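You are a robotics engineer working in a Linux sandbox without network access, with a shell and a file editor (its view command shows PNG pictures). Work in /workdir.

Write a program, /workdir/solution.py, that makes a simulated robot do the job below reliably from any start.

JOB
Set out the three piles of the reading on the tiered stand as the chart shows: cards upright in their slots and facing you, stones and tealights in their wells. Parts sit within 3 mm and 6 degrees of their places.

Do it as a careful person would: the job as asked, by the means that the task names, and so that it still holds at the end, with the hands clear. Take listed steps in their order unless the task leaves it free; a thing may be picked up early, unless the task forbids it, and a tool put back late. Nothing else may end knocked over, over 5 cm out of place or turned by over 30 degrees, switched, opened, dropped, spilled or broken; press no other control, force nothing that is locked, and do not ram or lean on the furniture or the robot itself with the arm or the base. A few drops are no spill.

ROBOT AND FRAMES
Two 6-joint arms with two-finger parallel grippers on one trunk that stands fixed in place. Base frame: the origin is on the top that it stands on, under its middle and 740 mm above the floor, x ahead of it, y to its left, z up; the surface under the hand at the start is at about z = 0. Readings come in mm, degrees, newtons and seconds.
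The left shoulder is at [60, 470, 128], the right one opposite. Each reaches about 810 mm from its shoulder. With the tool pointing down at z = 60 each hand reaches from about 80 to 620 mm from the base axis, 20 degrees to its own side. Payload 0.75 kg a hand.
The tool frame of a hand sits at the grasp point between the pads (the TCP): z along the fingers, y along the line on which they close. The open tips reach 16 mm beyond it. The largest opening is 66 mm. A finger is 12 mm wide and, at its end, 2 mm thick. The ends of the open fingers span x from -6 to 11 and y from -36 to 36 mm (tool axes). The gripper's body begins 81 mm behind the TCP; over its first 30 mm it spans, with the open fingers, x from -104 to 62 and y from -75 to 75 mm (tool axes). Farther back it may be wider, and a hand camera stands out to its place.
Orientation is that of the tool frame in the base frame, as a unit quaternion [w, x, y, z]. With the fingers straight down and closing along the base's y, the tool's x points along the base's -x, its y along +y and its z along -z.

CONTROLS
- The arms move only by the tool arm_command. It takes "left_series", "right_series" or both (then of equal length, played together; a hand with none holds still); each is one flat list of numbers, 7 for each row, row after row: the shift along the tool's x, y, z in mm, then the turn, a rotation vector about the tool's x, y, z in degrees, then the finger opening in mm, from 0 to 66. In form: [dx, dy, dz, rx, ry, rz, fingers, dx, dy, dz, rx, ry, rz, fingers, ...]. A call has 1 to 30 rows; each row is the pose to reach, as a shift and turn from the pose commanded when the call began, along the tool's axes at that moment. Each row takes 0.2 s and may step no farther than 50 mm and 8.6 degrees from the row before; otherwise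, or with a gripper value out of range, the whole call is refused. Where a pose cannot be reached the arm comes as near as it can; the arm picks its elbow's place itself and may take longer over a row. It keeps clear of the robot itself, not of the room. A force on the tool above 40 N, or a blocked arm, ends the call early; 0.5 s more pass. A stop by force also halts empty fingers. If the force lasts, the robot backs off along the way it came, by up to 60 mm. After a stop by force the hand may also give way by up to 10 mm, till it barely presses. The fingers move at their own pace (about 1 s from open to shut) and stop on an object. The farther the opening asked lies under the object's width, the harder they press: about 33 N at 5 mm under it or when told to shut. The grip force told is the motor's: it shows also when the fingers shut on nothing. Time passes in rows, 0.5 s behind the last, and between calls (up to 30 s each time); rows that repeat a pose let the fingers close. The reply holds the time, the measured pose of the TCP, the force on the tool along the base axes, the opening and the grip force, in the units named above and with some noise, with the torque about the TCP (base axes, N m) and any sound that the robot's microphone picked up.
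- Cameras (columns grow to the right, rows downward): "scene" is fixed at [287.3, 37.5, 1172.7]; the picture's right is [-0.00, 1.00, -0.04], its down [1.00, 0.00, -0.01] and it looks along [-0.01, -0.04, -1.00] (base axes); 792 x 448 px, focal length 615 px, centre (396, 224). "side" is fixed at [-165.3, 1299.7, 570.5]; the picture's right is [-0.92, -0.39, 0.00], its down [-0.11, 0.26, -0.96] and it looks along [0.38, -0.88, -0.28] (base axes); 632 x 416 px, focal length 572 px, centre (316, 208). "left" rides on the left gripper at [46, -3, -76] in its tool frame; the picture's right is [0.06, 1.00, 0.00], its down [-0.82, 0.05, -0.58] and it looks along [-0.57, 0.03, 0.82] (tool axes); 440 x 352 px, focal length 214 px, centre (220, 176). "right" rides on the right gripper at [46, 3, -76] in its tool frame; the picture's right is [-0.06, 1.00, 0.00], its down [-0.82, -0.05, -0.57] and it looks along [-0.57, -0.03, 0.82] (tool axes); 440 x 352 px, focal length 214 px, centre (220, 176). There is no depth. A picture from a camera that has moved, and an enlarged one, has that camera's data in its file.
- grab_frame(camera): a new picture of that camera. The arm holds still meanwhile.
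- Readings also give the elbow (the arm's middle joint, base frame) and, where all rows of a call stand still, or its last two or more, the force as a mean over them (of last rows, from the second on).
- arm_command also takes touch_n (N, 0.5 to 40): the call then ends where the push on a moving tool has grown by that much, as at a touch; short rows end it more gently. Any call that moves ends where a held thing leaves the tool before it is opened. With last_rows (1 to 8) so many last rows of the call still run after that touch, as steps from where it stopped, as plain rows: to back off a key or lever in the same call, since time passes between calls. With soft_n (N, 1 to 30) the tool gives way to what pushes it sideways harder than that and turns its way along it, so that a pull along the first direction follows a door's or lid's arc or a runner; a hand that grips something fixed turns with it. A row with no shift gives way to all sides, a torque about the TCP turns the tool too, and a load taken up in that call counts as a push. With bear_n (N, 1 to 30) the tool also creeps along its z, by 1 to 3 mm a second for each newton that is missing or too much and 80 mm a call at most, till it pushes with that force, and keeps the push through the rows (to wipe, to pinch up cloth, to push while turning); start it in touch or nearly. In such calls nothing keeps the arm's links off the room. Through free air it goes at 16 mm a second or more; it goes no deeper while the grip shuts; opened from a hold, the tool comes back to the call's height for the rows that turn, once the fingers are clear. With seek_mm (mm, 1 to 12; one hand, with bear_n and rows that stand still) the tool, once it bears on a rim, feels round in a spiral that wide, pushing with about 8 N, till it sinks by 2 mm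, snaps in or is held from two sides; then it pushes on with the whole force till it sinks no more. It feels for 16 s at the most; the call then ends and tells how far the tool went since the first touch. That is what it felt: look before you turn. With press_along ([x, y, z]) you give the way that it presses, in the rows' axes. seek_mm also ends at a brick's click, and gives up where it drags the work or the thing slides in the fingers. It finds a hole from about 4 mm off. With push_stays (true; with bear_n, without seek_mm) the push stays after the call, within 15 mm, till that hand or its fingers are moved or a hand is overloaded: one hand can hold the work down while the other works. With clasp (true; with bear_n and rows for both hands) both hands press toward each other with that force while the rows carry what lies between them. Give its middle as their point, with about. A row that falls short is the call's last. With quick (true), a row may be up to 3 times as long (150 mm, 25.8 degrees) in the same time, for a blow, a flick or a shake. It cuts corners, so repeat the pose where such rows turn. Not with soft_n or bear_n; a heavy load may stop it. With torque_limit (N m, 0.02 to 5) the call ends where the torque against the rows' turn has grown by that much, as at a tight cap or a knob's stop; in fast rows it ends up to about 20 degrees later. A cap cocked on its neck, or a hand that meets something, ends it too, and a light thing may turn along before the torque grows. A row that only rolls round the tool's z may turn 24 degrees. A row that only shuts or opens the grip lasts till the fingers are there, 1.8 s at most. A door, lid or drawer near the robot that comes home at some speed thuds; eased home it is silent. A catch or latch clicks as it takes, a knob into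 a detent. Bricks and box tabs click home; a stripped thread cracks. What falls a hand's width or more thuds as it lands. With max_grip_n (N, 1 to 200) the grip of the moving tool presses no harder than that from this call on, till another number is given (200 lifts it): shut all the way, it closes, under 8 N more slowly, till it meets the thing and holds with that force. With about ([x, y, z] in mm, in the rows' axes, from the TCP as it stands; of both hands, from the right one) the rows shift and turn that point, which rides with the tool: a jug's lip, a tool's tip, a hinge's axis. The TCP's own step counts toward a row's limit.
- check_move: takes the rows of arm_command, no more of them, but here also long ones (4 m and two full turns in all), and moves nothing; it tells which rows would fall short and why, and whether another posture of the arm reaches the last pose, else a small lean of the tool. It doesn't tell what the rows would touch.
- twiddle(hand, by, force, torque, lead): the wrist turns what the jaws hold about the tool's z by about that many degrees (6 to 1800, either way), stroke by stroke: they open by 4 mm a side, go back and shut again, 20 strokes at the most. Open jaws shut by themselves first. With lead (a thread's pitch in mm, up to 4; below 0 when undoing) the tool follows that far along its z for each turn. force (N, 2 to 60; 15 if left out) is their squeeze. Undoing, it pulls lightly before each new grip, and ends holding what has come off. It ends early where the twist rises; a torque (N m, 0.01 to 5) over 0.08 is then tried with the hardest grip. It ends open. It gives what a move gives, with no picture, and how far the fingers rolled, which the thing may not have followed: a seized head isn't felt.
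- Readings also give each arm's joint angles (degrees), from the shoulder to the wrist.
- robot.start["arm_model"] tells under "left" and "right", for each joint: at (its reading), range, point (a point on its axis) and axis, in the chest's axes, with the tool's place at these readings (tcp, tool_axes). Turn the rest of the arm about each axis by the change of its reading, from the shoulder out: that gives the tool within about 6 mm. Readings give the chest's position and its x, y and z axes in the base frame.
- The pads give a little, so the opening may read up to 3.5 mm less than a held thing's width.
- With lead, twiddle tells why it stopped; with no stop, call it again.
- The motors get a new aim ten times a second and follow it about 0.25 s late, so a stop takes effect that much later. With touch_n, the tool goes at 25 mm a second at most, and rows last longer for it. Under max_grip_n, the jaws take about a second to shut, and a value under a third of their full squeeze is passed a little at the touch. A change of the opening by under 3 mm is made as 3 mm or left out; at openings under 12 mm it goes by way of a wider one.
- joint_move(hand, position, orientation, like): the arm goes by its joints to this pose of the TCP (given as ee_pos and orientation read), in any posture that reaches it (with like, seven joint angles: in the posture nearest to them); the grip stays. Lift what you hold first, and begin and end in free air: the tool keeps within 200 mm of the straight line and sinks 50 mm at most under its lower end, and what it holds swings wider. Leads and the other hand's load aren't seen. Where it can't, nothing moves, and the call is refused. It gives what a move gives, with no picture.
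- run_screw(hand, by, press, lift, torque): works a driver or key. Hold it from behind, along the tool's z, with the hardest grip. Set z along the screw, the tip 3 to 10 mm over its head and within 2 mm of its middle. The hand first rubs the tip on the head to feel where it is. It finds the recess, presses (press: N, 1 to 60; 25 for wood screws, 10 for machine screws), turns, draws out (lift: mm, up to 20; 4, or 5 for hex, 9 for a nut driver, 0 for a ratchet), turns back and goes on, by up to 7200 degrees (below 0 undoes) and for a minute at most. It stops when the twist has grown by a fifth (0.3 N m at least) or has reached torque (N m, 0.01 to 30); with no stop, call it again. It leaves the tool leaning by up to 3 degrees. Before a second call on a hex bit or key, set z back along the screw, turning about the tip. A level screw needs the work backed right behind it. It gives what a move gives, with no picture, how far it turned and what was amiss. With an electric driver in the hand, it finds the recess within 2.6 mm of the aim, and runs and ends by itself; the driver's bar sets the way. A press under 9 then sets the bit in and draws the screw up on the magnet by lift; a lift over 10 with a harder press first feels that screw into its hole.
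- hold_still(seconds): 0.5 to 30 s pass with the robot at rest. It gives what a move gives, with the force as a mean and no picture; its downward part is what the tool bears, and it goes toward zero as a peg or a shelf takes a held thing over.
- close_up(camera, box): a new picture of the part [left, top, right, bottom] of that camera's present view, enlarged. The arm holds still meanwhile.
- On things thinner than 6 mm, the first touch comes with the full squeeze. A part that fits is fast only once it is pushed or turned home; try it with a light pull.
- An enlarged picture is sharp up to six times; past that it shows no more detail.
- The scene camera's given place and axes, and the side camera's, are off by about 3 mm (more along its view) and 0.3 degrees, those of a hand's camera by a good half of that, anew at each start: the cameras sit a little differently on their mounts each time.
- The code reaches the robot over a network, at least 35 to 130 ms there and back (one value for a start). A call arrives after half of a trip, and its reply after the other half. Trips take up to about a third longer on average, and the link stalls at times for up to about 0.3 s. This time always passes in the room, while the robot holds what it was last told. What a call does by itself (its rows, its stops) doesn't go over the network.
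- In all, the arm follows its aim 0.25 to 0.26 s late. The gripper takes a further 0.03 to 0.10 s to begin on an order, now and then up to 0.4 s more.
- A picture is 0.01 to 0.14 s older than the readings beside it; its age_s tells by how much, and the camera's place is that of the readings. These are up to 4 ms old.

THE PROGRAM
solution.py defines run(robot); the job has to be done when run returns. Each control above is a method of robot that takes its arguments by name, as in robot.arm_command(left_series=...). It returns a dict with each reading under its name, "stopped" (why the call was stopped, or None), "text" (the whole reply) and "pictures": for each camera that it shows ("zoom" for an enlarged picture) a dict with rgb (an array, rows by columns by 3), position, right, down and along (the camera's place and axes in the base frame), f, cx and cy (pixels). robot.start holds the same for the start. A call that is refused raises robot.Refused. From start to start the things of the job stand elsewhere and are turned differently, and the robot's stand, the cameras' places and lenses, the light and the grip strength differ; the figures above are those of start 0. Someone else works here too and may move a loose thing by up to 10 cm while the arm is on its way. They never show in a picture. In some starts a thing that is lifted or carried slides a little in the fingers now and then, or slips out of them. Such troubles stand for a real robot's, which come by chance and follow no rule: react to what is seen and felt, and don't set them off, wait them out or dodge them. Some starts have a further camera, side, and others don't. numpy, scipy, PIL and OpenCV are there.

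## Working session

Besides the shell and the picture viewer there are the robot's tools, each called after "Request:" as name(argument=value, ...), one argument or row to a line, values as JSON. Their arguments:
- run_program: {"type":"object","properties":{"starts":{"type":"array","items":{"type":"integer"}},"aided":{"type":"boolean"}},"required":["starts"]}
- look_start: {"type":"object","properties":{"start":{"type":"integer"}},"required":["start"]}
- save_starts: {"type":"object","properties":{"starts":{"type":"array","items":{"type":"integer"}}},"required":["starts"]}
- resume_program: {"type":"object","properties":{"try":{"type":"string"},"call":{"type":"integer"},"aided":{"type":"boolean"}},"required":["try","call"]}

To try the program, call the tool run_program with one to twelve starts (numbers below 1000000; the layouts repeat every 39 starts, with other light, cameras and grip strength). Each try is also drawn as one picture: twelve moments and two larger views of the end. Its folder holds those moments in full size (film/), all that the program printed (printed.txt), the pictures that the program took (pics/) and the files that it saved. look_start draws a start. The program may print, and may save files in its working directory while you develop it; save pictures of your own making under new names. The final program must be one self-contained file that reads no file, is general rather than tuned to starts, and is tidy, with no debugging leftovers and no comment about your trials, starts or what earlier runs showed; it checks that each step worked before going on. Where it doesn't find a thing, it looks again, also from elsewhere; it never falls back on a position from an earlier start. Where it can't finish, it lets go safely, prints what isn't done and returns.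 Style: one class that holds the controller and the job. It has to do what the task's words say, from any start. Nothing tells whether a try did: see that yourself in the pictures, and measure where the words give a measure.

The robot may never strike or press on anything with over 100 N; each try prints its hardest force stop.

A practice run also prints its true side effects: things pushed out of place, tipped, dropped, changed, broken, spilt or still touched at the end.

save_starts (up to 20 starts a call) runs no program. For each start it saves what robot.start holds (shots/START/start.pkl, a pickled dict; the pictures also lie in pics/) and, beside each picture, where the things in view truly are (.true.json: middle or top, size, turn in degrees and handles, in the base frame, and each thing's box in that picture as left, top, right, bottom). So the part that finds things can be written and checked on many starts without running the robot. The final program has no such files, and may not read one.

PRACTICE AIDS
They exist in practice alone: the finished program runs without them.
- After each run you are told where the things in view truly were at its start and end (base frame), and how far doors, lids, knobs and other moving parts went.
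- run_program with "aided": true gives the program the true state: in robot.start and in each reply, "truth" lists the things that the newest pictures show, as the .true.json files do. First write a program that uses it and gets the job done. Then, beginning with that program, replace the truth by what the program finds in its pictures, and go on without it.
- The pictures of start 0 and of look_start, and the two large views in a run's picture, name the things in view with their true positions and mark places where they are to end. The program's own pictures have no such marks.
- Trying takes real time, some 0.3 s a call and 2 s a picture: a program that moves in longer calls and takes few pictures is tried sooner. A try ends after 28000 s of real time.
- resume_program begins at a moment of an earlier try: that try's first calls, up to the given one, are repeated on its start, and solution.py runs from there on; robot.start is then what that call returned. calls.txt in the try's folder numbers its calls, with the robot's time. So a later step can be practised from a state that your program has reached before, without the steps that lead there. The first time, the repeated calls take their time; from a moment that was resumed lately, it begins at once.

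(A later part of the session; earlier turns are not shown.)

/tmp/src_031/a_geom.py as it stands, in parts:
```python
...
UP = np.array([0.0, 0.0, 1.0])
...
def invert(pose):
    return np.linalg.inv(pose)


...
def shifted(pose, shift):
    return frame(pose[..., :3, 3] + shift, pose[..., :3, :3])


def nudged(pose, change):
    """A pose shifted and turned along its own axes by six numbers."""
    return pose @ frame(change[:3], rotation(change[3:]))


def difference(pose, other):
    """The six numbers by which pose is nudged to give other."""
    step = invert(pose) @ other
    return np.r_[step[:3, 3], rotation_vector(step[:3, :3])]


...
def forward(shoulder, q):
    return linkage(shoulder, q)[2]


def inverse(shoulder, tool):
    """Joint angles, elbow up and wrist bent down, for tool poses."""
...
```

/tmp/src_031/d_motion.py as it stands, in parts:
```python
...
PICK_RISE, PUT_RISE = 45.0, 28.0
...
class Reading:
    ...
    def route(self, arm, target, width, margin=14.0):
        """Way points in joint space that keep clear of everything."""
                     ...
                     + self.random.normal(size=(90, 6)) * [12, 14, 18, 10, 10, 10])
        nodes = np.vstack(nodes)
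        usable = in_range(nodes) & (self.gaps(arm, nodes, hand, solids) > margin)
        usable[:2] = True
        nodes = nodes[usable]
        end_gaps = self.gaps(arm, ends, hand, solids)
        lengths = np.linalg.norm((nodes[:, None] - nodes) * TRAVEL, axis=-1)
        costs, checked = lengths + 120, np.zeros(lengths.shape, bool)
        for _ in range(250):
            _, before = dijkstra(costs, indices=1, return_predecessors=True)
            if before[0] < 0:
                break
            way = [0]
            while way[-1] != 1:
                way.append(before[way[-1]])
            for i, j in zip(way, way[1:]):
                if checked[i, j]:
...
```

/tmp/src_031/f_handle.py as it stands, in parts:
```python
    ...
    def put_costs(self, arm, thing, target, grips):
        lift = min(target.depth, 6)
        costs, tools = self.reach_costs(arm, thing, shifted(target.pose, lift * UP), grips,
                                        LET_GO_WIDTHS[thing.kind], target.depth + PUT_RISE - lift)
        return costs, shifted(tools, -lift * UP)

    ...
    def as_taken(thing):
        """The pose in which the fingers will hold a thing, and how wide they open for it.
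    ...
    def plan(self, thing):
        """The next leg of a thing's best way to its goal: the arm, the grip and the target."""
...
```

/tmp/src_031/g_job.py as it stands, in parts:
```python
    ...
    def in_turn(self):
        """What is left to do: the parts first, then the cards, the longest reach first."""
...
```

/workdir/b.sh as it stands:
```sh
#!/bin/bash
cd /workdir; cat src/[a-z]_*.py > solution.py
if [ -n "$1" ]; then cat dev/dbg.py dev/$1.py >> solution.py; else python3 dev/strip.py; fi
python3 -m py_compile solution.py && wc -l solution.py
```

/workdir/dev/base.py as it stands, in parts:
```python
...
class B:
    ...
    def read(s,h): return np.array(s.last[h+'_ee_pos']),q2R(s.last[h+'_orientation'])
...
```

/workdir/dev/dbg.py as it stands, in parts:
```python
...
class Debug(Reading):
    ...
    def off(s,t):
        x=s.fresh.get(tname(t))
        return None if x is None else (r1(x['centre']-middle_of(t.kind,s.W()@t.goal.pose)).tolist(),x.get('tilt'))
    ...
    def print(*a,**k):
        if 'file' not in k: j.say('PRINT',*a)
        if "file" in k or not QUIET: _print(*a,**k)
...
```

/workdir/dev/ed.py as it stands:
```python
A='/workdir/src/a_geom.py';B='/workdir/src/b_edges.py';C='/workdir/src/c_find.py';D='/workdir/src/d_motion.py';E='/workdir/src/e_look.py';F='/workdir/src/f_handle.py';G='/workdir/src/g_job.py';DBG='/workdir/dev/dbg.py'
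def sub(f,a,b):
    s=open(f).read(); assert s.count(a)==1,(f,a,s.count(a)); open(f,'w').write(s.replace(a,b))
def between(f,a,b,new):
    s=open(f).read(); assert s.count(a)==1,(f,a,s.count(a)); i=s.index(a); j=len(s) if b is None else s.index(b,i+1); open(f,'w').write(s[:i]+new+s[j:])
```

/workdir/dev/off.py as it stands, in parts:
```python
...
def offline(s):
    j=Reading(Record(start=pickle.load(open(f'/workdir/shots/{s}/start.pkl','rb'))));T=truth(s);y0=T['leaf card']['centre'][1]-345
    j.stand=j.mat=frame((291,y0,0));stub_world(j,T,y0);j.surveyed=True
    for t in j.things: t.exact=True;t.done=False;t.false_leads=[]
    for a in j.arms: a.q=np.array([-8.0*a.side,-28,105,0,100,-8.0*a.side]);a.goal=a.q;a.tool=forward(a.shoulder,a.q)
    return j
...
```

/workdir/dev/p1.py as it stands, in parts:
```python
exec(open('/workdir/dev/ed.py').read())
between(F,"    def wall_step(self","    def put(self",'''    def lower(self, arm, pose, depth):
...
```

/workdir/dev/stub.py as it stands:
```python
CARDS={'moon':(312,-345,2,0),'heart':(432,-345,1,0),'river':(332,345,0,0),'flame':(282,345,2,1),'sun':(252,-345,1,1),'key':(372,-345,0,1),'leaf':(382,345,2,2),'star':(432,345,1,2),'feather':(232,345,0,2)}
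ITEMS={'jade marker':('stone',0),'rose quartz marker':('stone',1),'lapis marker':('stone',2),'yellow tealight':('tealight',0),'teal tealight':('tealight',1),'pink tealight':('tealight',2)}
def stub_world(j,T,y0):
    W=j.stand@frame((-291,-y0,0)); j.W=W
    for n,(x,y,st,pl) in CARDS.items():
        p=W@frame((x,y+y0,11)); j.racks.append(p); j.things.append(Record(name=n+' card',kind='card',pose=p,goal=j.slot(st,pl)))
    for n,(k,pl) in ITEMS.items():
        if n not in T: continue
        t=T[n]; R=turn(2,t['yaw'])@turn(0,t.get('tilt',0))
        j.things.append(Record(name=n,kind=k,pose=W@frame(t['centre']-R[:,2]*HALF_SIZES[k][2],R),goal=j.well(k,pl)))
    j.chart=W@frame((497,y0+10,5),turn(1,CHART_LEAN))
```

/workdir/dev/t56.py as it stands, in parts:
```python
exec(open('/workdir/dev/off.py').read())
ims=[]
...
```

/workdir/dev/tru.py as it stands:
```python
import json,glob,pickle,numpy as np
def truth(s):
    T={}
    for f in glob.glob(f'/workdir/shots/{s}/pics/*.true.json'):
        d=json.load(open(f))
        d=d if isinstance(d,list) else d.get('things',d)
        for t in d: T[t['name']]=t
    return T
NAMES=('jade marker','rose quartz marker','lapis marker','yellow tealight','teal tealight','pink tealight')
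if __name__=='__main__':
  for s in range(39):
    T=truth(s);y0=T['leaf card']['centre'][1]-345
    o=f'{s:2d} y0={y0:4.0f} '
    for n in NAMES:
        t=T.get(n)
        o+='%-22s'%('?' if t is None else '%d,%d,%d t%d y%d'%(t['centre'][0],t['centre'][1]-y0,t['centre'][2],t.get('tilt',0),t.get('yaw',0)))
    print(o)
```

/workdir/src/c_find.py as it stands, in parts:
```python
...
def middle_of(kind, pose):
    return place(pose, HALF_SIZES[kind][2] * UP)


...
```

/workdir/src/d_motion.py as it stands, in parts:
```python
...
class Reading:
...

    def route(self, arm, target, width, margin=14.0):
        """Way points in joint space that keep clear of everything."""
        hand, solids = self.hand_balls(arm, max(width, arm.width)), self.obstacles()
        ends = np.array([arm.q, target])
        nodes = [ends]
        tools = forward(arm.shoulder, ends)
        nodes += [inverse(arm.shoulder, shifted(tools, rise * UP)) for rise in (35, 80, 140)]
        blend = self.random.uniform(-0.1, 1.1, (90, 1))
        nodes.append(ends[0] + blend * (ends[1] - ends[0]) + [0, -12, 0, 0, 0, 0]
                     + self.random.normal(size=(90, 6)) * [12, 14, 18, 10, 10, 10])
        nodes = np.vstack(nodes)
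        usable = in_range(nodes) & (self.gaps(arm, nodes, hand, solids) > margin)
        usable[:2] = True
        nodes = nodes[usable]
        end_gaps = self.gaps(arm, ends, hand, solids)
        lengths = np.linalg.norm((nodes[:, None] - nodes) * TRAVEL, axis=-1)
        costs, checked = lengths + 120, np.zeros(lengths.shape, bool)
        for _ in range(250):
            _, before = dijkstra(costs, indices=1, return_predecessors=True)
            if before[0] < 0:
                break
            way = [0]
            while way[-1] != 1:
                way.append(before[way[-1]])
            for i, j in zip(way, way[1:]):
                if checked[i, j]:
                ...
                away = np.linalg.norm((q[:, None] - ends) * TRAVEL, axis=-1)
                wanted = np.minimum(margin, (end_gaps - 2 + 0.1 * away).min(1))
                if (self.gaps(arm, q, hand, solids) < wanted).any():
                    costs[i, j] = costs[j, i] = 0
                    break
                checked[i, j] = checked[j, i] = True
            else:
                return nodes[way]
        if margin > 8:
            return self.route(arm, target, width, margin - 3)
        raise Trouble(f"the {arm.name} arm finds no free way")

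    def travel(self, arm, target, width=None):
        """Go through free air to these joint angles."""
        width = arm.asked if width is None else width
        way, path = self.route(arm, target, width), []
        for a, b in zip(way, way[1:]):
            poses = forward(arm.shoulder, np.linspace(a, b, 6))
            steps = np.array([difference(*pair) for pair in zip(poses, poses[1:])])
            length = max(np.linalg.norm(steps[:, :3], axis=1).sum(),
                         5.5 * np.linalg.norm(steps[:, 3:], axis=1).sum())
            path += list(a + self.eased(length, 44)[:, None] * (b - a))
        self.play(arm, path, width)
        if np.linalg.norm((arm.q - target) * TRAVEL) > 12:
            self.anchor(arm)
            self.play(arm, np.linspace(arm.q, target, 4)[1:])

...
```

```bash
cd /workdir; cat > dev/t57.py <<'EOF'
exec(open('/workdir/dev/off.py').read())
# routes of carried things
res={}
for s in eval(sys.argv[1]):
    j=offline(s); j.random=np.random.default_rng(s); rest=[a.q.copy() for a in j.arms]
    for t in j.things: t.fallen=False
    for t in j.in_turn():
        for _ in range(3):
            l=j.plan(t); arm=l.arm; pose,_=j.as_taken(t)
            arm.held,arm.grip,arm.width=t,l.grip,0. if t.kind=='card' else 30.
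            arm.tool=shifted(pose@l.grip,PICK_RISE*UP); arm.q=inverse(arm.shoulder,arm.tool)
            costs,tools=j.put_costs(arm,t,l.target,arm.grip[None]); seat=tools[costs.argmin(),0]@invert(arm.grip)
            q=inverse(arm.shoulder,shifted(seat@arm.grip,(l.target.depth+PUT_RISE)*UP))
            t0=time.time(); way=j.route(arm,q,arm.width); dt=time.time()-t0
            path=np.vstack([np.linspace(a,b,12) for a,b in zip(way,way[1:])]); M=np.array([middle_of(t.kind,T@invert(arm.grip)) for T in forward(arm.shoulder,path)])
            res.setdefault(t.name,[]).append([M[:,2].max(),M[:,0].min(),np.linalg.norm(np.diff(M,axis=0),axis=1).sum(),len(way),dt])
            arm.held=None; t.pose=seat; arm.width=66.; arm.q=rest[j.arms.index(arm)]; arm.tool=forward(arm.shoulder,arm.q)
            if l.target is t.goal: break
for n,r in res.items():
    r=np.array(r); print(f'{n:20s} zmax {np.median(r[:,0]):.0f} {r[:,0].max():.0f}  xmin {np.median(r[:,1]):.0f} {r[:,1].min():.0f} len {np.median(r[:,2]):.0f} {r[:,2].max():.0f} nodes {r[:,3].mean():.1f} cpu {r[:,4].mean():.2f} {r[:,4].max():.2f}')
EOF
python3 dev/t57.py "[0,1,2,3,4,5,6,7,8,9,22,25,30]"
```

```text
rose quartz marker   zmax 88 221  xmin 226 115 len 218 451 nodes 2.3 cpu 0.02 0.06
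teal tealight        zmax 71 233  xmin 226 226 len 217 439 nodes 2.3 cpu 0.02 0.06
yellow tealight      zmax 127 142  xmin 226 126 len 228 306 nodes 2.8 cpu 0.03 0.06
jade marker          zmax 186 298  xmin 226 131 len 496 568 nodes 3.1 cpu 0.07 0.23
pink tealight        zmax 174 213  xmin 226 220 len 374 435 nodes 3.0 cpu 0.05 0.10
lapis marker         zmax 223 320  xmin 226 226 len 633 896 nodes 3.2 cpu 0.10 0.37
moon card            zmax 267 276  xmin 312 271 len 599 704 nodes 3.2 cpu 0.32 0.81
leaf card            zmax 216 302  xmin 349 286 len 504 649 nodes 3.0 cpu 0.10 0.21
heart card           zmax 362 450  xmin 315 199 len 755 1029 nodes 3.2 cpu 0.39 0.69
star card            zmax 306 499  xmin 288 157 len 634 1088 nodes 3.0 cpu 0.25 0.57
feather card         zmax 229 338  xmin 178 126 len 580 703 nodes 3.2 cpu 0.29 0.45
flame card           zmax 267 487  xmin 282 126 len 614 798 nodes 3.4 cpu 0.47 0.87
sun card             zmax 373 460  xmin 252 143 len 647 776 nodes 3.2 cpu 0.38 0.63
key card             zmax 396 506  xmin 274 117 len 728 985 nodes 3.5 cpu 0.64 1.08
river card           zmax 180 239  xmin 270 253 len 273 385 nodes 3.0 cpu 0.05 0.12
```

```bash
cd /workdir; cat > /tmp/e5.py <<'EOF'
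exec(open('/workdir/dev/ed.py').read())
sub(D,'''    def route(self, arm, target, width, margin=14.0):
        """Way points in joint space that keep clear of everything."""
''','''    def route(self, arm, target, width, margin):
        """Way points in joint space that keep clear of everything, and a load low."""
''')
sub(D,'''        nodes = [ends]
        tools = forward(arm.shoulder, ends)
        nodes += [inverse(arm.shoulder, shifted(tools, rise * UP)) for rise in (35, 80, 140)]
''','''        first, last = forward(arm.shoulder, ends)
        tools = np.array([nudged(first, share * difference(first, last))
                          for share in np.linspace(0, 1, 2 if arm.held is None else 7)])
        nodes = [ends] + [inverse(arm.shoulder, shifted(tools, (x, 0, rise)))
                          for x in (0, -30) for rise in (35, 80, 115, 150)]
''')
sub(D,'''        costs, checked = lengths + 120, np.zeros(lengths.shape, bool)
''','''        heights = forward(arm.shoulder, nodes)[:, 2, 3] * (arm.held is not None)
        costs = lengths * (1 + (heights[:, None] + heights) / 400) + 120
        checked = np.zeros(lengths.shape, bool)
''')
sub(D,'''        if margin > 8:
            return self.route(arm, target, width, margin - 3)
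''','''        if margin > 8:
            return self.route(arm, target, width, min(margin - 3, 14.0))
''')
sub(D,'''        way, path = self.route(arm, target, width), []
''','''        way, path = self.route(arm, target, width, 14.0 if arm.held is None else 22.0), []
''')
EOF
python3 /tmp/e5.py; sed -i 's/way=j.route(arm,q,arm.width)/way=j.route(arm,q,arm.width,22.)/' dev/t57.py; python3 dev/t57.py "[0,1,2,3,4,5,6,7,8,9,22,25,30]"
```

```text
Traceback (most recent call last):
  File "/workdir/dev/t57.py", line 14, in <module>
    t0=time.time(); way=j.route(arm,q,arm.width,22.); dt=time.time()-t0
                        ~~~~~~~^^^^^^^^^^^^^^^^^^^^^
  File "<string>", line 1262, in route
  File "<string>", line 1262, in route
  File "<string>", line 1262, in route
  File "<string>", line 1263, in route
Trouble: the right arm finds no free way
```

```bash
cd /workdir; sed -i 's/        for _ in range(250):/        for _ in range(1500):/' src/d_motion.py; time python3 dev/t57.py "[0,1,2,3,4,5,6,7,8,9,22,25,30]"
```

```text
rose quartz marker   zmax 89 155  xmin 226 115 len 219 318 nodes 2.4 cpu 0.03 0.08
teal tealight        zmax 71 182  xmin 226 226 len 217 396 nodes 2.4 cpu 0.04 0.14
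yellow tealight      zmax 97 142  xmin 226 155 len 191 259 nodes 2.8 cpu 0.05 0.20
jade marker          zmax 168 220  xmin 226 131 len 450 605 nodes 3.1 cpu 0.16 0.74
pink tealight        zmax 174 218  xmin 226 220 len 345 456 nodes 3.0 cpu 0.11 0.25
lapis marker         zmax 192 264  xmin 226 226 len 586 866 nodes 3.4 cpu 0.23 0.41
moon card            zmax 203 314  xmin 292 172 len 525 780 nodes 3.4 cpu 0.69 2.68
leaf card            zmax 216 255  xmin 372 288 len 506 530 nodes 3.1 cpu 0.11 0.20
heart card           zmax 352 378  xmin 325 287 len 716 776 nodes 3.5 cpu 1.48 2.09
star card            zmax 317 406  xmin 288 266 len 646 815 nodes 3.3 cpu 1.05 2.43
feather card         zmax 175 211  xmin 227 128 len 494 557 nodes 3.8 cpu 0.32 0.51
flame card           zmax 323 625  xmin 282 186 len 598 1045 nodes 4.6 cpu 1.65 3.20
sun card             zmax 278 460  xmin 207 139 len 592 779 nodes 4.5 cpu 1.19 1.92
key card             zmax 207 419  xmin 185 117 len 571 895 nodes 4.3 cpu 1.18 1.61
river card           zmax 165 166  xmin 273 254 len 253 264 nodes 3.0 cpu 0.07 0.08
real	2m15.542s
user	2m14.610s
sys	0m1.026s
```

```bash
cd /workdir; cp /tmp/src_031/d_motion.py src/d_motion.py; diff -r /tmp/src_031 src; ./b.sh; rm -rf /tmp/src_032; cp -r src /tmp/src_032; cp solution.py /tmp/solution_032.py
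```

```text
diff -r /tmp/src_031/c_find.py src/c_find.py
404c404
<     return max(fits, key=lambda fit: fit.count + 3 * fit.pose[2, 2])
---
>     return max(fits, key=lambda fit: fit.count * fit.share + 3 * fit.pose[2, 2])
diff -r /tmp/src_031/e_look.py src/e_look.py
489,490d488
<             if self.on_stand(middle):
<                 self.steady(view, 0.4)
2469 solution.py
```

Request:
run_program(
  starts=[1001,1002,1003,1004,1005,1006,1007,1008,1009,1010,1011,1012],
)

```text
start 1001: the program ran to its end; ended at 3284 s after 1924 calls; force stops 0; side effects: none; picture: runs/032_start1001/film.png
truly, at the start (base frame, mm): moon card middle [312.0, -445.0, 82.0], turned -90.0 degrees; flame card middle [282.0, 245.0, 82.0], turned -90.0 degrees; leaf card middle [382.0, 245.0, 82.0], turned -90.0 degrees; heart card middle [432.0, -445.0, 82.0], turned -90.0 degrees; sun card middle [252.0, -445.0, 82.0], turned -90.0 degrees; star card middle [432.0, 245.0, 82.0], turned -90.0 degrees; river card middle [332.0, 245.0, 82.0], turned -90.0 degrees; key card middle [372.0, -445.0, 82.0], turned -90.0 degrees; feather card middle [232.0, 245.0, 82.0], turned -90.0 degrees; jade marker middle [304.0, -325.0, 30.0], turned -78.0 degrees; yellow tealight middle [323.0, 137.0, 17.0], turned 90.0 degrees; rose quartz marker middle [203.0, 125.0, 30.0], turned -33.0 degrees; teal tealight middle [243.0, -337.0, 17.0], turned 90.0 degrees; lapis marker middle [446.0, -72.0, 30.0], turned 137.0 degrees; pink tealight middle [465.0, -255.0, 14.0], turned -75.0 degrees; sun cloth middle [439.0, 464.0, 25.0], its own corners [[325.0, 479.0, 54.0], [368.0, 430.0, 1.0], [598.0, 445.0, 15.0], [463.0, 606.0, 12.0]], 31% lying open
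truly, at the end (base frame, mm): moon card middle [371.0, 19.0, 138.0], turned -90.0 degrees; flame card middle [371.0, -100.0, 138.0], turned -90.0 degrees; leaf card middle [371.0, -217.0, 138.0], turned -90.0 degrees; heart card middle [329.0, 17.0, 113.0], turned -90.0 degrees; sun card middle [329.0, -100.0, 113.0], turned -90.0 degrees; star card middle [329.0, -216.0, 113.0], turned -90.0 degrees; river card middle [287.0, 18.0, 88.0], turned -90.0 degrees; key card middle [288.0, -100.0, 88.0], turned -90.0 degrees; feather card middle [287.0, -217.0, 88.0], turned -90.0 degrees; jade marker middle [226.0, 48.0, 40.0], turned 11.0 degrees; yellow tealight middle [225.0, -8.0, 30.0], turned 71.0 degrees; rose quartz marker middle [226.0, -69.0, 40.0], turned -47.0 degrees; teal tealight middle [226.0, -127.0, 30.0], turned 120.0 degrees; lapis marker middle [226.0, -185.0, 40.0], turned 107.0 degrees; pink tealight middle [227.0, -244.0, 30.0], turned -15.0 degrees; sun cloth middle [439.0, 464.0, 25.0], its own corners [[325.0, 479.0, 54.0], [368.0, 430.0, 1.0], [598.0, 445.0, 15.0], [463.0, 606.0, 12.0]], 31% lying open
the right arm was stopped in row 7 (right hand): the held thing left the tool; the commanded pose is now the measured one
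the middle card of pile 2 has not come with the hand
the right arm was stopped in row 21 (right hand): the arm was blocked (arm near the robot's body); the commanded pose is now the measured one
Not done: the low card of pile 1

start 1002: the program ran to its end; ended at 1614 s after 856 calls; force stops 0; side effects: none; picture: runs/032_start1002/film.png
truly, at the start (base frame, mm): moon card middle [312.0, -345.0, 82.0], turned -90.0 degrees; flame card middle [282.0, 345.0, 82.0], turned -90.0 degrees; leaf card middle [382.0, 345.0, 82.0], turned -90.0 degrees; heart card middle [432.0, -345.0, 82.0], turned -90.0 degrees; sun card middle [252.0, -345.0, 82.0], turned -90.0 degrees; star card middle [432.0, 345.0, 82.0], turned -90.0 degrees; river card middle [332.0, 345.0, 82.0], turned -90.0 degrees; key card middle [372.0, -345.0, 82.0], turned -90.0 degrees; feather card middle [232.0, 345.0, 82.0], turned -90.0 degrees; jade marker middle [347.0, -242.0, 30.0], turned 135.0 degrees; yellow tealight middle [304.0, 226.0, 17.0], turned -54.0 degrees; rose quartz marker middle [381.0, 261.0, 30.0], turned -86.0 degrees; teal tealight middle [243.0, -237.0, 17.0], turned 90.0 degrees; lapis marker middle [430.0, 259.0, 30.0], turned 82.0 degrees; pink tealight middle [403.0, -237.0, 17.0], turned 90.0 degrees; tiered stand middle [291.0, 0.0, 46.0], turned -90.0 degrees
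truly, at the end (base frame, mm): moon card middle [371.0, 118.0, 138.0], turned -90.0 degrees; flame card middle [371.0, -1.0, 138.0], turned -90.0 degrees; leaf card middle [371.0, -118.0, 138.0], turned -90.0 degrees; heart card middle [329.0, 118.0, 113.0], turned -90.0 degrees; sun card middle [329.0, 0.0, 113.0], turned -90.0 degrees; star card middle [329.0, -116.0, 113.0], turned -90.0 degrees; river card middle [287.0, 119.0, 88.0], turned -90.0 degrees; key card middle [287.0, 2.0, 88.0], turned -90.0 degrees; feather card middle [287.0, -117.0, 88.0], turned -90.0 degrees; jade marker middle [226.0, 150.0, 40.0], turned -139.0 degrees; yellow tealight middle [226.0, 90.0, 30.0], turned -43.0 degrees; rose quartz marker middle [225.0, 31.0, 40.0], turned -10.0 degrees; teal tealight middle [226.0, -27.0, 30.0], turned 60.0 degrees; lapis marker middle [225.0, -86.0, 40.0], turned -70.0 degrees; pink tealight middle [226.0, -144.0, 30.0], turned 88.0 degrees; sun cloth middle [439.0, 564.0, 25.0], its own corners [[325.0, 579.0, 54.0], [368.0, 530.0, 1.0], [598.0, 545.0, 15.0], [463.0, 706.0, 12.0]], 31% lying open
the teal tealight of pile 2 has been moved
the blue stone of pile 3 is not where it seemed to be
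the blue stone of pile 3 is not to be seen
The reading is set out.

start 1003: the program ran to its end; ended at 1433 s after 844 calls; force stops 0; side effects: none; picture: runs/032_start1003/film.png
truly, at the start (base frame, mm): moon card middle [312.0, -345.0, 82.0], turned -90.0 degrees; flame card middle [282.0, 345.0, 82.0], turned -90.0 degrees; leaf card middle [382.0, 345.0, 82.0], turned -90.0 degrees; heart card middle [432.0, -345.0, 82.0], turned -90.0 degrees; sun card middle [252.0, -345.0, 82.0], turned -90.0 degrees; star card middle [432.0, 345.0, 82.0], turned -90.0 degrees; river card middle [332.0, 345.0, 82.0], turned -90.0 degrees; key card middle [372.0, -345.0, 82.0], turned -90.0 degrees; feather card middle [232.0, 345.0, 82.0], turned -90.0 degrees; jade marker middle [327.0, -225.0, 30.0], turned -157.0 degrees; yellow tealight middle [325.0, 252.0, 17.0], turned -97.0 degrees; rose quartz marker middle [173.0, 236.0, 30.0], turned 107.0 degrees; teal tealight middle [243.0, -237.0, 17.0], turned 90.0 degrees; lapis marker middle [442.0, -26.0, 30.0], turned -24.0 degrees; pink tealight middle [452.0, -212.0, 17.0], turned 118.0 degrees; sun cloth middle [439.0, 564.0, 25.0], its own corners [[325.0, 579.0, 54.0], [368.0, 530.0, 1.0], [599.0, 545.0, 15.0], [464.0, 706.0, 12.0]], 31% lying open
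truly, at the end (base frame, mm): moon card middle [371.0, 118.0, 138.0], turned -90.0 degrees; flame card middle [371.0, 0.0, 138.0], turned -90.0 degrees; leaf card middle [371.0, -119.0, 138.0], turned -90.0 degrees; heart card middle [329.0, 119.0, 113.0], turned -90.0 degrees; sun card middle [329.0, -1.0, 113.0], turned -90.0 degrees; star card middle [329.0, -117.0, 113.0], turned -90.0 degrees; river card middle [287.0, 117.0, 88.0], turned -90.0 degrees; key card middle [287.0, 0.0, 88.0], turned -90.0 degrees; feather card middle [287.0, -118.0, 88.0], turned -90.0 degrees; jade marker middle [226.0, 150.0, 40.0], turned 170.0 degrees; yellow tealight middle [226.0, 90.0, 30.0], turned -63.0 degrees; rose quartz marker middle [226.0, 30.0, 40.0], turned 125.0 degrees; teal tealight middle [225.0, -27.0, 30.0], turned 77.0 degrees; lapis marker middle [226.0, -86.0, 40.0], turned -142.0 degrees; pink tealight middle [226.0, -144.0, 30.0], turned 115.0 degrees; sun cloth middle [439.0, 564.0, 25.0], its own corners [[325.0, 579.0, 54.0], [368.0, 530.0, 1.0], [599.0, 545.0, 15.0], [464.0, 706.0, 12.0]], 31% lying open
The reading is set out.

start 1004: the program ran to its end; ended at 1723 s after 1009 calls; force stops 0; side effects: none; picture: runs/032_start1004/film.png
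truly, at the start (base frame, mm): moon card middle [312.0, -345.0, 82.0], turned -90.0 degrees; flame card middle [282.0, 345.0, 82.0], turned -90.0 degrees; leaf card middle [382.0, 345.0, 82.0], turned -90.0 degrees; heart card middle [432.0, -345.0, 82.0], turned -90.0 degrees; sun card middle [252.0, -345.0, 82.0], turned -90.0 degrees; star card middle [432.0, 345.0, 82.0], turned -90.0 degrees; river card middle [332.0, 345.0, 82.0], turned -90.0 degrees; key card middle [372.0, -345.0, 82.0], turned -90.0 degrees; feather card middle [232.0, 345.0, 82.0], turned -90.0 degrees; jade marker middle [499.0, -234.0, 14.0], turned 73.0 degrees; yellow tealight middle [438.0, -60.0, 17.0], turned 115.0 degrees; rose quartz marker middle [382.0, 451.0, 15.0], turned -179.0 degrees; teal tealight middle [437.0, -169.0, 17.0], turned 111.0 degrees; lapis marker middle [439.0, 153.0, 30.0], turned 123.0 degrees; pink tealight middle [325.0, -226.0, 17.0], turned -144.0 degrees; sun cloth middle [439.0, 564.0, 25.0], its own corners [[325.0, 579.0, 54.0], [365.0, 531.0, 1.0], [598.0, 546.0, 16.0], [463.0, 706.0, 12.0]], 31% lying open
truly, at the end (base frame, mm): moon card middle [371.0, 117.0, 138.0], turned -90.0 degrees; flame card middle [371.0, -1.0, 138.0], turned -90.0 degrees; leaf card middle [371.0, -118.0, 138.0], turned -90.0 degrees; heart card middle [329.0, 118.0, 113.0], turned -90.0 degrees; sun card middle [329.0, -1.0, 113.0], turned -90.0 degrees; star card middle [329.0, -119.0, 113.0], turned -90.0 degrees; river card middle [287.0, 119.0, 88.0], turned -90.0 degrees; key card middle [288.0, 1.0, 88.0], turned -90.0 degrees; feather card middle [287.0, -118.0, 88.0], turned -90.0 degrees; jade marker middle [225.0, 150.0, 40.0], turned -119.0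 degrees; yellow tealight middle [226.0, 92.0, 30.0], turned 67.0 degrees; rose quartz marker middle [226.0, 32.0, 40.0], turned 115.0 degrees; teal tealight middle [226.0, -26.0, 30.0], turned 149.0 degrees; lapis marker middle [226.0, -88.0, 40.0], turned 169.0 degrees; pink tealight middle [226.0, -146.0, 30.0], turned 99.0 degrees; sun cloth middle [439.0, 564.0, 25.0], its own corners [[325.0, 579.0, 54.0], [365.0, 531.0, 1.0], [598.0, 546.0, 16.0], [463.0, 706.0, 12.0]], 31% lying open
the pink tealight of pile 3 is not where it seemed to be
the pink tealight of pile 3 is not where it seemed to be
the pink stone of pile 2 is not where it seemed to be
the pink stone of pile 2 is not where it seemed to be
The reading is set out.

start 1005: the program ran to its end; ended at 1775 s after 872 calls; force stops 0; side effects: none; picture: runs/032_start1005/film.png
truly, at the start (base frame, mm): moon card middle [312.0, -395.0, 82.0], turned -90.0 degrees; flame card middle [282.0, 295.0, 82.0], turned -90.0 degrees; leaf card middle [382.0, 295.0, 82.0], turned -90.0 degrees; heart card middle [432.0, -395.0, 82.0], turned -90.0 degrees; sun card middle [252.0, -395.0, 82.0], turned -90.0 degrees; star card middle [432.0, 295.0, 82.0], turned -90.0 degrees; river card middle [332.0, 295.0, 82.0], turned -90.0 degrees; key card middle [372.0, -395.0, 82.0], turned -90.0 degrees; feather card middle [232.0, 295.0, 82.0], turned -90.0 degrees; jade marker middle [419.0, -310.0, 30.0], turned 64.0 degrees; yellow tealight middle [323.0, 187.0, 17.0], turned 90.0 degrees; rose quartz marker middle [242.0, 161.0, 30.0], turned 86.0 degrees; teal tealight middle [272.0, -297.0, 17.0], turned -80.0 degrees; lapis marker middle [510.0, 242.0, 21.0], turned 127.0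 degrees; pink tealight middle [452.0, -213.0, 17.0], turned -40.0 degrees; sun cloth middle [439.0, 514.0, 25.0], its own corners [[325.0, 529.0, 54.0], [368.0, 480.0, 1.0], [598.0, 495.0, 15.0], [463.0, 656.0, 12.0]], 31% lying open
truly, at the end (base frame, mm): moon card middle [371.0, 67.0, 138.0], turned -90.0 degrees; flame card middle [371.0, -51.0, 138.0], turned -90.0 degrees; leaf card middle [371.0, -167.0, 138.0], turned -90.0 degrees; heart card middle [329.0, 67.0, 113.0], turned -90.0 degrees; sun card middle [329.0, -51.0, 113.0], turned -90.0 degrees; star card middle [329.0, -168.0, 113.0], turned -90.0 degrees; river card middle [287.0, 67.0, 88.0], turned -90.0 degrees; key card middle [287.0, -49.0, 88.0], turned -90.0 degrees; feather card middle [288.0, -168.0, 88.0], turned -90.0 degrees; jade marker middle [227.0, 100.0, 40.0], turned -129.0 degrees; yellow tealight middle [226.0, 41.0, 30.0], turned 73.0 degrees; rose quartz marker middle [225.0, -20.0, 40.0], turned -44.0 degrees; teal tealight middle [225.0, -76.0, 30.0], turned -129.0 degrees; lapis marker middle [225.0, -138.0, 40.0], turned 170.0 degrees; pink tealight middle [226.0, -194.0, 30.0], turned -37.0 degrees; sun cloth middle [439.0, 514.0, 25.0], its own corners [[325.0, 529.0, 54.0], [368.0, 480.0, 1.0], [598.0, 495.0, 15.0], [463.0, 656.0, 12.0]], 31% lying open
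the left arm was stopped in row 8 (left hand): the held thing left the tool; the commanded pose is now the measured one
the right arm was stopped in row 22 (right hand): the held thing left the tool; the commanded pose is now the measured one
the right arm finds no free way
The reading is set out.

start 1006: the program ran to its end; ended at 1662 s after 922 calls; force stops 0; side effects: none; picture: runs/032_start1006/film.png
truly, at the start (base frame, mm): moon card middle [312.0, -345.0, 82.0], turned -90.0 degrees; flame card middle [282.0, 345.0, 82.0], turned -90.0 degrees; leaf card middle [382.0, 345.0, 82.0], turned -90.0 degrees; heart card middle [432.0, -345.0, 82.0], turned -90.0 degrees; sun card middle [252.0, -345.0, 82.0], turned -90.0 degrees; star card middle [432.0, 345.0, 82.0], turned -90.0 degrees; river card middle [332.0, 345.0, 82.0], turned -90.0 degrees; key card middle [372.0, -345.0, 82.0], turned -90.0 degrees; feather card middle [232.0, 345.0, 82.0], turned -90.0 degrees; jade marker middle [445.0, -75.0, 30.0], turned -179.0 degrees; yellow tealight middle [323.0, 237.0, 17.0], turned 90.0 degrees; rose quartz marker middle [274.0, 242.0, 30.0], turned 11.0 degrees; teal tealight middle [426.0, -162.0, 17.0], turned -2.0 degrees; lapis marker middle [419.0, 247.0, 30.0], turned -95.0 degrees; pink tealight middle [333.0, -254.0, 17.0], turned 15.0 degrees; sun cloth middle [439.0, 564.0, 25.0], its own corners [[325.0, 579.0, 54.0], [368.0, 530.0, 1.0], [599.0, 545.0, 15.0], [464.0, 706.0, 12.0]], 31% lying open
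truly, at the end (base frame, mm): moon card middle [371.0, 118.0, 138.0], turned -90.0 degrees; flame card middle [371.0, 0.0, 138.0], turned -90.0 degrees; leaf card middle [372.0, -117.0, 138.0], turned -90.0 degrees; heart card middle [329.0, 117.0, 113.0], turned -90.0 degrees; sun card middle [329.0, 1.0, 113.0], turned -90.0 degrees; star card middle [329.0, -116.0, 113.0], turned -90.0 degrees; river card middle [287.0, 118.0, 88.0], turned -90.0 degrees; key card middle [287.0, 1.0, 88.0], turned -90.0 degrees; feather card middle [287.0, -117.0, 88.0], turned -90.0 degrees; jade marker middle [225.0, 150.0, 40.0], turned 168.0 degrees; yellow tealight middle [226.0, 90.0, 30.0], turned 69.0 degrees; rose quartz marker middle [226.0, 30.0, 40.0], turned 10.0 degrees; teal tealight middle [225.0, -26.0, 30.0], turned -127.0 degrees; lapis marker middle [226.0, -87.0, 40.0], turned 115.0 degrees; pink tealight middle [226.0, -144.0, 30.0], turned -41.0 degrees; sun cloth middle [439.0, 564.0, 25.0], its own corners [[325.0, 579.0, 54.0], [368.0, 530.0, 1.0], [599.0, 545.0, 15.0], [464.0, 706.0, 12.0]], 31% lying open
The reading is set out.

start 1007: the program ran to its end; ended at 2603 s after 1700 calls; force stops 0; side effects: none; picture: runs/032_start1007/film.png
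truly, at the start (base frame, mm): moon card middle [312.0, -345.0, 82.0], turned -90.0 degrees; flame card middle [282.0, 345.0, 82.0], turned -90.0 degrees; leaf card middle [382.0, 345.0, 82.0], turned -90.0 degrees; heart card middle [432.0, -345.0, 82.0], turned -90.0 degrees; sun card middle [252.0, -345.0, 82.0], turned -90.0 degrees; star card middle [432.0, 345.0, 82.0], turned -90.0 degrees; river card middle [332.0, 345.0, 82.0], turned -90.0 degrees; key card middle [372.0, -345.0, 82.0], turned -90.0 degrees; feather card middle [232.0, 345.0, 82.0], turned -90.0 degrees; jade marker middle [398.0, -259.0, 30.0], turned -35.0 degrees; yellow tealight middle [160.0, 221.0, 14.0], turned -80.0 degrees; rose quartz marker middle [270.0, 231.0, 30.0], turned 67.0 degrees; teal tealight middle [276.0, -246.0, 17.0], turned 142.0 degrees; lapis marker middle [436.0, 252.0, 30.0], turned 15.0 degrees; pink tealight middle [462.0, -161.0, 15.0], turned 85.0 degrees; sun cloth middle [439.0, 564.0, 25.0], its own corners [[325.0, 579.0, 54.0], [368.0, 530.0, 1.0], [598.0, 545.0, 15.0], [463.0, 706.0, 12.0]], 31% lying open
truly, at the end (base frame, mm): moon card middle [371.0, 118.0, 138.0], turned -90.0 degrees; flame card middle [371.0, -1.0, 138.0], turned -90.0 degrees; leaf card middle [371.0, -119.0, 138.0], turned -90.0 degrees; heart card middle [329.0, 116.0, 113.0], turned -90.0 degrees; sun card middle [329.0, -2.0, 113.0], turned -90.0 degrees; star card middle [329.0, -118.0, 113.0], turned -90.0 degrees; river card middle [287.0, 116.0, 88.0], turned -90.0 degrees; key card middle [287.0, 0.0, 88.0], turned -90.0 degrees; feather card middle [287.0, -117.0, 88.0], turned -90.0 degrees; jade marker middle [226.0, 149.0, 40.0], turned 145.0 degrees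; yellow tealight middle [226.0, 89.0, 30.0], turned -131.0 degrees; rose quartz marker middle [226.0, 30.0, 40.0], turned 85.0 degrees; teal tealight middle [225.0, -27.0, 30.0], turned 92.0 degrees; lapis marker middle [225.0, -88.0, 40.0], turned -147.0 degrees; pink tealight middle [227.0, -144.0, 30.0], turned -40.0 degrees; sun cloth middle [439.0, 564.0, 25.0], its own corners [[325.0, 579.0, 54.0], [368.0, 530.0, 1.0], [598.0, 545.0, 15.0], [463.0, 706.0, 12.0]], 31% lying open
the left arm was stopped in row 9 (left hand): the held thing left the tool; the commanded pose is now the measured one
the low card of pile 2 does not go in
The reading is set out.

start 1008: the program ran to its end; ended at 2550 s after 1569 calls; force stops 0; side effects: none; picture: runs/032_start1008/film.png
truly, at the start (base frame, mm): moon card middle [312.0, -345.0, 82.0], turned -90.0 degrees; flame card middle [282.0, 345.0, 82.0], turned -90.0 degrees; leaf card middle [382.0, 345.0, 82.0], turned -90.0 degrees; heart card middle [432.0, -345.0, 82.0], turned -90.0 degrees; sun card middle [252.0, -345.0, 82.0], turned -90.0 degrees; star card middle [432.0, 345.0, 82.0], turned -90.0 degrees; river card middle [332.0, 345.0, 82.0], turned -90.0 degrees; key card middle [372.0, -345.0, 82.0], turned -90.0 degrees; feather card middle [232.0, 345.0, 82.0], turned -90.0 degrees; jade marker middle [324.0, -222.0, 30.0], turned 50.0 degrees; yellow tealight middle [378.0, 243.0, 17.0], turned 74.0 degrees; rose quartz marker middle [185.0, 250.0, 30.0], turned 63.0 degrees; teal tealight middle [243.0, -237.0, 17.0], turned 90.0 degrees; lapis marker middle [510.0, 311.0, 21.0], turned 136.0 degrees; pink tealight middle [443.0, -144.0, 17.0], turned 68.0 degrees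; sun cloth middle [439.0, 564.0, 25.0], its own corners [[325.0, 579.0, 54.0], [368.0, 530.0, 1.0], [599.0, 545.0, 15.0], [464.0, 706.0, 12.0]], 31% lying open
truly, at the end (base frame, mm): moon card middle [371.0, 117.0, 138.0], turned -90.0 degrees; flame card middle [371.0, 1.0, 138.0], turned -90.0 degrees; leaf card middle [371.0, -117.0, 138.0], turned -90.0 degrees; heart card middle [329.0, 116.0, 113.0], turned -90.0 degrees; sun card middle [329.0, 1.0, 113.0], turned -90.0 degrees; star card middle [329.0, -118.0, 113.0], turned -90.0 degrees; river card middle [287.0, 116.0, 88.0], turned -90.0 degrees; key card middle [287.0, 1.0, 88.0], turned -90.0 degrees; feather card middle [287.0, -117.0, 88.0], turned -90.0 degrees; jade marker middle [226.0, 147.0, 40.0], turned 20.0 degrees; yellow tealight middle [226.0, 89.0, 30.0], turned 90.0 degrees; rose quartz marker middle [225.0, 31.0, 40.0], turned 58.0 degrees; teal tealight middle [226.0, -27.0, 30.0], turned 112.0 degrees; lapis marker middle [225.0, -88.0, 40.0], turned -178.0 degrees; pink tealight middle [226.0, -145.0, 30.0], turned 128.0 degrees; sun cloth middle [439.0, 564.0, 25.0], its own corners [[325.0, 579.0, 54.0], [368.0, 530.0, 1.0], [599.0, 545.0, 15.0], [464.0, 706.0, 12.0]], 31% lying open
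The reading is set out.

start 1009: the program ran to its end; ended at 1295 s after 761 calls; force stops 0; side effects: none; picture: runs/032_start1009/film.png
truly, at the start (base frame, mm): moon card middle [312.0, -345.0, 82.0], turned -90.0 degrees; flame card middle [282.0, 345.0, 82.0], turned -90.0 degrees; leaf card middle [382.0, 345.0, 82.0], turned -90.0 degrees; heart card middle [432.0, -345.0, 82.0], turned -90.0 degrees; sun card middle [252.0, -345.0, 82.0], turned -90.0 degrees; star card middle [432.0, 345.0, 82.0], turned -90.0 degrees; river card middle [332.0, 345.0, 82.0], turned -90.0 degrees; key card middle [372.0, -345.0, 82.0], turned -90.0 degrees; feather card middle [232.0, 345.0, 82.0], turned -90.0 degrees; jade marker middle [492.0, -77.0, 16.0], turned 93.0 degrees; yellow tealight middle [220.0, 226.0, 17.0], turned 6.0 degrees; rose quartz marker middle [126.0, 236.0, 14.0], turned 85.0 degrees; teal tealight middle [328.0, -244.0, 17.0], turned 6.0 degrees; lapis marker middle [481.0, 318.0, 21.0], turned -8.0 degrees; pink tealight middle [454.0, -134.0, 17.0], turned -4.0 degrees; sun cloth middle [439.0, 564.0, 25.0], its own corners [[325.0, 579.0, 54.0], [368.0, 530.0, 1.0], [598.0, 545.0, 15.0], [463.0, 706.0, 12.0]], 31% lying open
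truly, at the end (base frame, mm): moon card middle [371.0, 118.0, 138.0], turned -90.0 degrees; flame card middle [371.0, 1.0, 138.0], turned -90.0 degrees; leaf card middle [372.0, -116.0, 138.0], turned -90.0 degrees; heart card middle [329.0, 119.0, 113.0], turned -90.0 degrees; sun card middle [329.0, 0.0, 113.0], turned -90.0 degrees; star card middle [329.0, -118.0, 113.0], turned -90.0 degrees; river card middle [287.0, 120.0, 88.0], turned -90.0 degrees; key card middle [287.0, -1.0, 88.0], turned -90.0 degrees; feather card middle [288.0, -118.0, 88.0], turned -90.0 degrees; jade marker middle [226.0, 150.0, 40.0], turned 149.0 degrees; yellow tealight middle [227.0, 90.0, 30.0], turned 0.0 degrees; rose quartz marker middle [225.0, 30.0, 40.0], turned -60.0 degrees; teal tealight middle [226.0, -26.0, 30.0], turned -23.0 degrees; lapis marker middle [226.0, -87.0, 40.0], turned -179.0 degrees; pink tealight middle [226.0, -145.0, 30.0], turned 22.0 degrees; sun cloth middle [439.0, 564.0, 25.0], its own corners [[325.0, 579.0, 54.0], [368.0, 530.0, 1.0], [598.0, 545.0, 15.0], [463.0, 706.0, 12.0]], 31% lying open
The reading is set out.

start 1010: the program ran to its end; ended at 1677 s after 959 calls; force stops 0; side effects: none; picture: runs/032_start1010/film.png
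truly, at the start (base frame, mm): moon card middle [312.0, -345.0, 82.0], turned -90.0 degrees; flame card middle [282.0, 345.0, 82.0], turned -90.0 degrees; leaf card middle [382.0, 345.0, 82.0], turned -90.0 degrees; heart card middle [432.0, -345.0, 82.0], turned -90.0 degrees; sun card middle [252.0, -345.0, 82.0], turned -90.0 degrees; star card middle [432.0, 345.0, 82.0], turned -90.0 degrees; river card middle [332.0, 345.0, 82.0], turned -90.0 degrees; key card middle [372.0, -345.0, 82.0], turned -90.0 degrees; feather card middle [232.0, 345.0, 82.0], turned -90.0 degrees; jade marker middle [439.0, -129.0, 30.0], turned 64.0 degrees; yellow tealight middle [323.0, 237.0, 17.0], turned 90.0 degrees; rose quartz marker middle [217.0, 247.0, 30.0], turned 75.0 degrees; teal tealight middle [377.0, -252.0, 17.0], turned -150.0 degrees; lapis marker middle [496.0, 116.0, 14.0], turned 96.0 degrees; pink tealight middle [451.0, -192.0, 17.0], turned -171.0 degrees; sun cloth middle [439.0, 564.0, 25.0], its own corners [[325.0, 579.0, 54.0], [368.0, 530.0, 1.0], [598.0, 545.0, 15.0], [463.0, 706.0, 12.0]], 31% lying open
truly, at the end (base frame, mm): moon card middle [371.0, 117.0, 138.0], turned -90.0 degrees; flame card middle [372.0, -1.0, 138.0], turned -90.0 degrees; leaf card middle [372.0, -118.0, 138.0], turned -90.0 degrees; heart card middle [329.0, 118.0, 113.0], turned -90.0 degrees; sun card middle [329.0, 1.0, 113.0], turned -90.0 degrees; star card middle [330.0, -119.0, 113.0], turned -90.0 degrees; river card middle [287.0, 118.0, 88.0], turned -90.0 degrees; key card middle [287.0, -1.0, 88.0], turned -90.0 degrees; feather card middle [287.0, -119.0, 88.0], turned -90.0 degrees; jade marker middle [226.0, 150.0, 40.0], turned 22.0 degrees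; yellow tealight middle [225.0, 91.0, 30.0], turned 88.0 degrees; rose quartz marker middle [226.0, 30.0, 40.0], turned 153.0 degrees; teal tealight middle [226.0, -27.0, 30.0], turned 168.0 degrees; lapis marker middle [227.0, -87.0, 40.0], turned -76.0 degrees; pink tealight middle [227.0, -144.0, 30.0], turned -167.0 degrees; sun cloth middle [439.0, 564.0, 25.0], its own corners [[325.0, 579.0, 54.0], [368.0, 530.0, 1.0], [598.0, 545.0, 15.0], [463.0, 706.0, 12.0]], 31% lying open
The reading is set out.

start 1011: the program ran to its end; ended at 1716 s after 901 calls; force stops 0; side effects: none; picture: runs/032_start1011/film.png
truly, at the start (base frame, mm): moon card middle [312.0, -395.0, 82.0], turned -90.0 degrees; flame card middle [282.0, 295.0, 82.0], turned -90.0 degrees; leaf card middle [382.0, 295.0, 82.0], turned -90.0 degrees; heart card middle [432.0, -395.0, 82.0], turned -90.0 degrees; sun card middle [252.0, -395.0, 82.0], turned -90.0 degrees; star card middle [432.0, 295.0, 82.0], turned -90.0 degrees; river card middle [332.0, 295.0, 82.0], turned -90.0 degrees; key card middle [372.0, -395.0, 82.0], turned -90.0 degrees; feather card middle [232.0, 295.0, 82.0], turned -90.0 degrees; jade marker middle [440.0, -91.0, 30.0], turned -96.0 degrees; yellow tealight middle [361.0, 181.0, 17.0], turned 144.0 degrees; rose quartz marker middle [243.0, 187.0, 30.0], turned 130.0 degrees; teal tealight middle [463.0, -265.0, 15.0], turned -78.0 degrees; lapis marker middle [537.0, 227.0, 21.0], turned 13.0 degrees; pink tealight middle [320.0, -313.0, 17.0], turned -83.0 degrees; sun cloth middle [439.0, 514.0, 25.0], its own corners [[325.0, 529.0, 54.0], [368.0, 480.0, 1.0], [599.0, 495.0, 15.0], [464.0, 656.0, 12.0]], 31% lying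 open
truly, at the end (base frame, mm): moon card middle [371.0, 68.0, 138.0], turned -90.0 degrees; flame card middle [371.0, -51.0, 138.0], turned -90.0 degrees; leaf card middle [371.0, -168.0, 138.0], turned -90.0 degrees; heart card middle [329.0, 68.0, 113.0], turned -90.0 degrees; sun card middle [329.0, -51.0, 113.0], turned -90.0 degrees; star card middle [329.0, -168.0, 113.0], turned -90.0 degrees; river card middle [287.0, 69.0, 88.0], turned -90.0 degrees; key card middle [287.0, -51.0, 88.0], turned -90.0 degrees; feather card middle [287.0, -169.0, 88.0], turned -90.0 degrees; jade marker middle [225.0, 100.0, 40.0], turned -142.0 degrees; yellow tealight middle [225.0, 41.0, 30.0], turned 141.0 degrees; rose quartz marker middle [226.0, -19.0, 40.0], turned 170.0 degrees; teal tealight middle [227.0, -77.0, 30.0], turned 170.0 degrees; lapis marker middle [226.0, -137.0, 40.0], turned -32.0 degrees; pink tealight middle [226.0, -195.0, 30.0], turned -138.0 degrees; sun cloth middle [439.0, 514.0, 25.0], its own corners [[325.0, 529.0, 54.0], [368.0, 480.0, 1.0], [599.0, 495.0, 15.0], [464.0, 656.0, 12.0]], 31% lying open
The reading is set out.

start 1012: the program ran to its end; ended at 1824 s after 1026 calls; force stops 0; side effects: none; picture: runs/032_start1012/film.png
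truly, at the start (base frame, mm): moon card middle [312.0, -345.0, 82.0], turned -90.0 degrees; flame card middle [282.0, 345.0, 82.0], turned -90.0 degrees; leaf card middle [382.0, 345.0, 82.0], turned -90.0 degrees; heart card middle [432.0, -345.0, 82.0], turned -90.0 degrees; sun card middle [252.0, -345.0, 82.0], turned -90.0 degrees; star card middle [432.0, 345.0, 82.0], turned -90.0 degrees; river card middle [332.0, 345.0, 82.0], turned -90.0 degrees; key card middle [372.0, -345.0, 82.0], turned -90.0 degrees; feather card middle [232.0, 345.0, 82.0], turned -90.0 degrees; jade marker middle [301.0, -241.0, 30.0], turned -170.0 degrees; yellow tealight middle [330.0, 256.0, 17.0], turned 20.0 degrees; rose quartz marker middle [243.0, 237.0, 30.0], turned 130.0 degrees; teal tealight middle [243.0, -237.0, 17.0], turned 90.0 degrees; lapis marker middle [531.0, 330.0, 21.0], turned 124.0 degrees; pink tealight middle [379.0, -234.0, 17.0], turned 118.0 degrees; sun cloth middle [439.0, 564.0, 25.0], its own corners [[325.0, 579.0, 54.0], [368.0, 530.0, 1.0], [599.0, 545.0, 15.0], [464.0, 706.0, 12.0]], 31% lying open
truly, at the end (base frame, mm): moon card middle [371.0, 118.0, 138.0], turned -90.0 degrees; flame card middle [371.0, -1.0, 138.0], turned -90.0 degrees; leaf card middle [371.0, -117.0, 138.0], turned -90.0 degrees; heart card middle [329.0, 117.0, 113.0], turned -90.0 degrees; sun card middle [329.0, -1.0, 113.0], turned -90.0 degrees; star card middle [329.0, -117.0, 113.0], turned -90.0 degrees; river card middle [287.0, 118.0, 88.0], turned -90.0 degrees; key card middle [287.0, -1.0, 88.0], turned -90.0 degrees; feather card middle [287.0, -117.0, 88.0], turned -90.0 degrees; jade marker middle [226.0, 150.0, 40.0], turned -66.0 degrees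; yellow tealight middle [227.0, 91.0, 30.0], turned 37.0 degrees; rose quartz marker middle [226.0, 30.0, 40.0], turned 163.0 degrees; teal tealight middle [226.0, -26.0, 30.0], turned 47.0 degrees; lapis marker middle [226.0, -88.0, 40.0], turned -70.0 degrees; pink tealight middle [226.0, -144.0, 30.0], turned 56.0 degrees; sun cloth middle [439.0, 564.0, 25.0], its own corners [[325.0, 579.0, 54.0], [368.0, 530.0, 1.0], [599.0, 545.0, 15.0], [464.0, 706.0, 12.0]], 31% lying open
the left arm was stopped in row 10 (left hand): the held thing left the tool; the commanded pose is now the measured one
The reading is set out.
```

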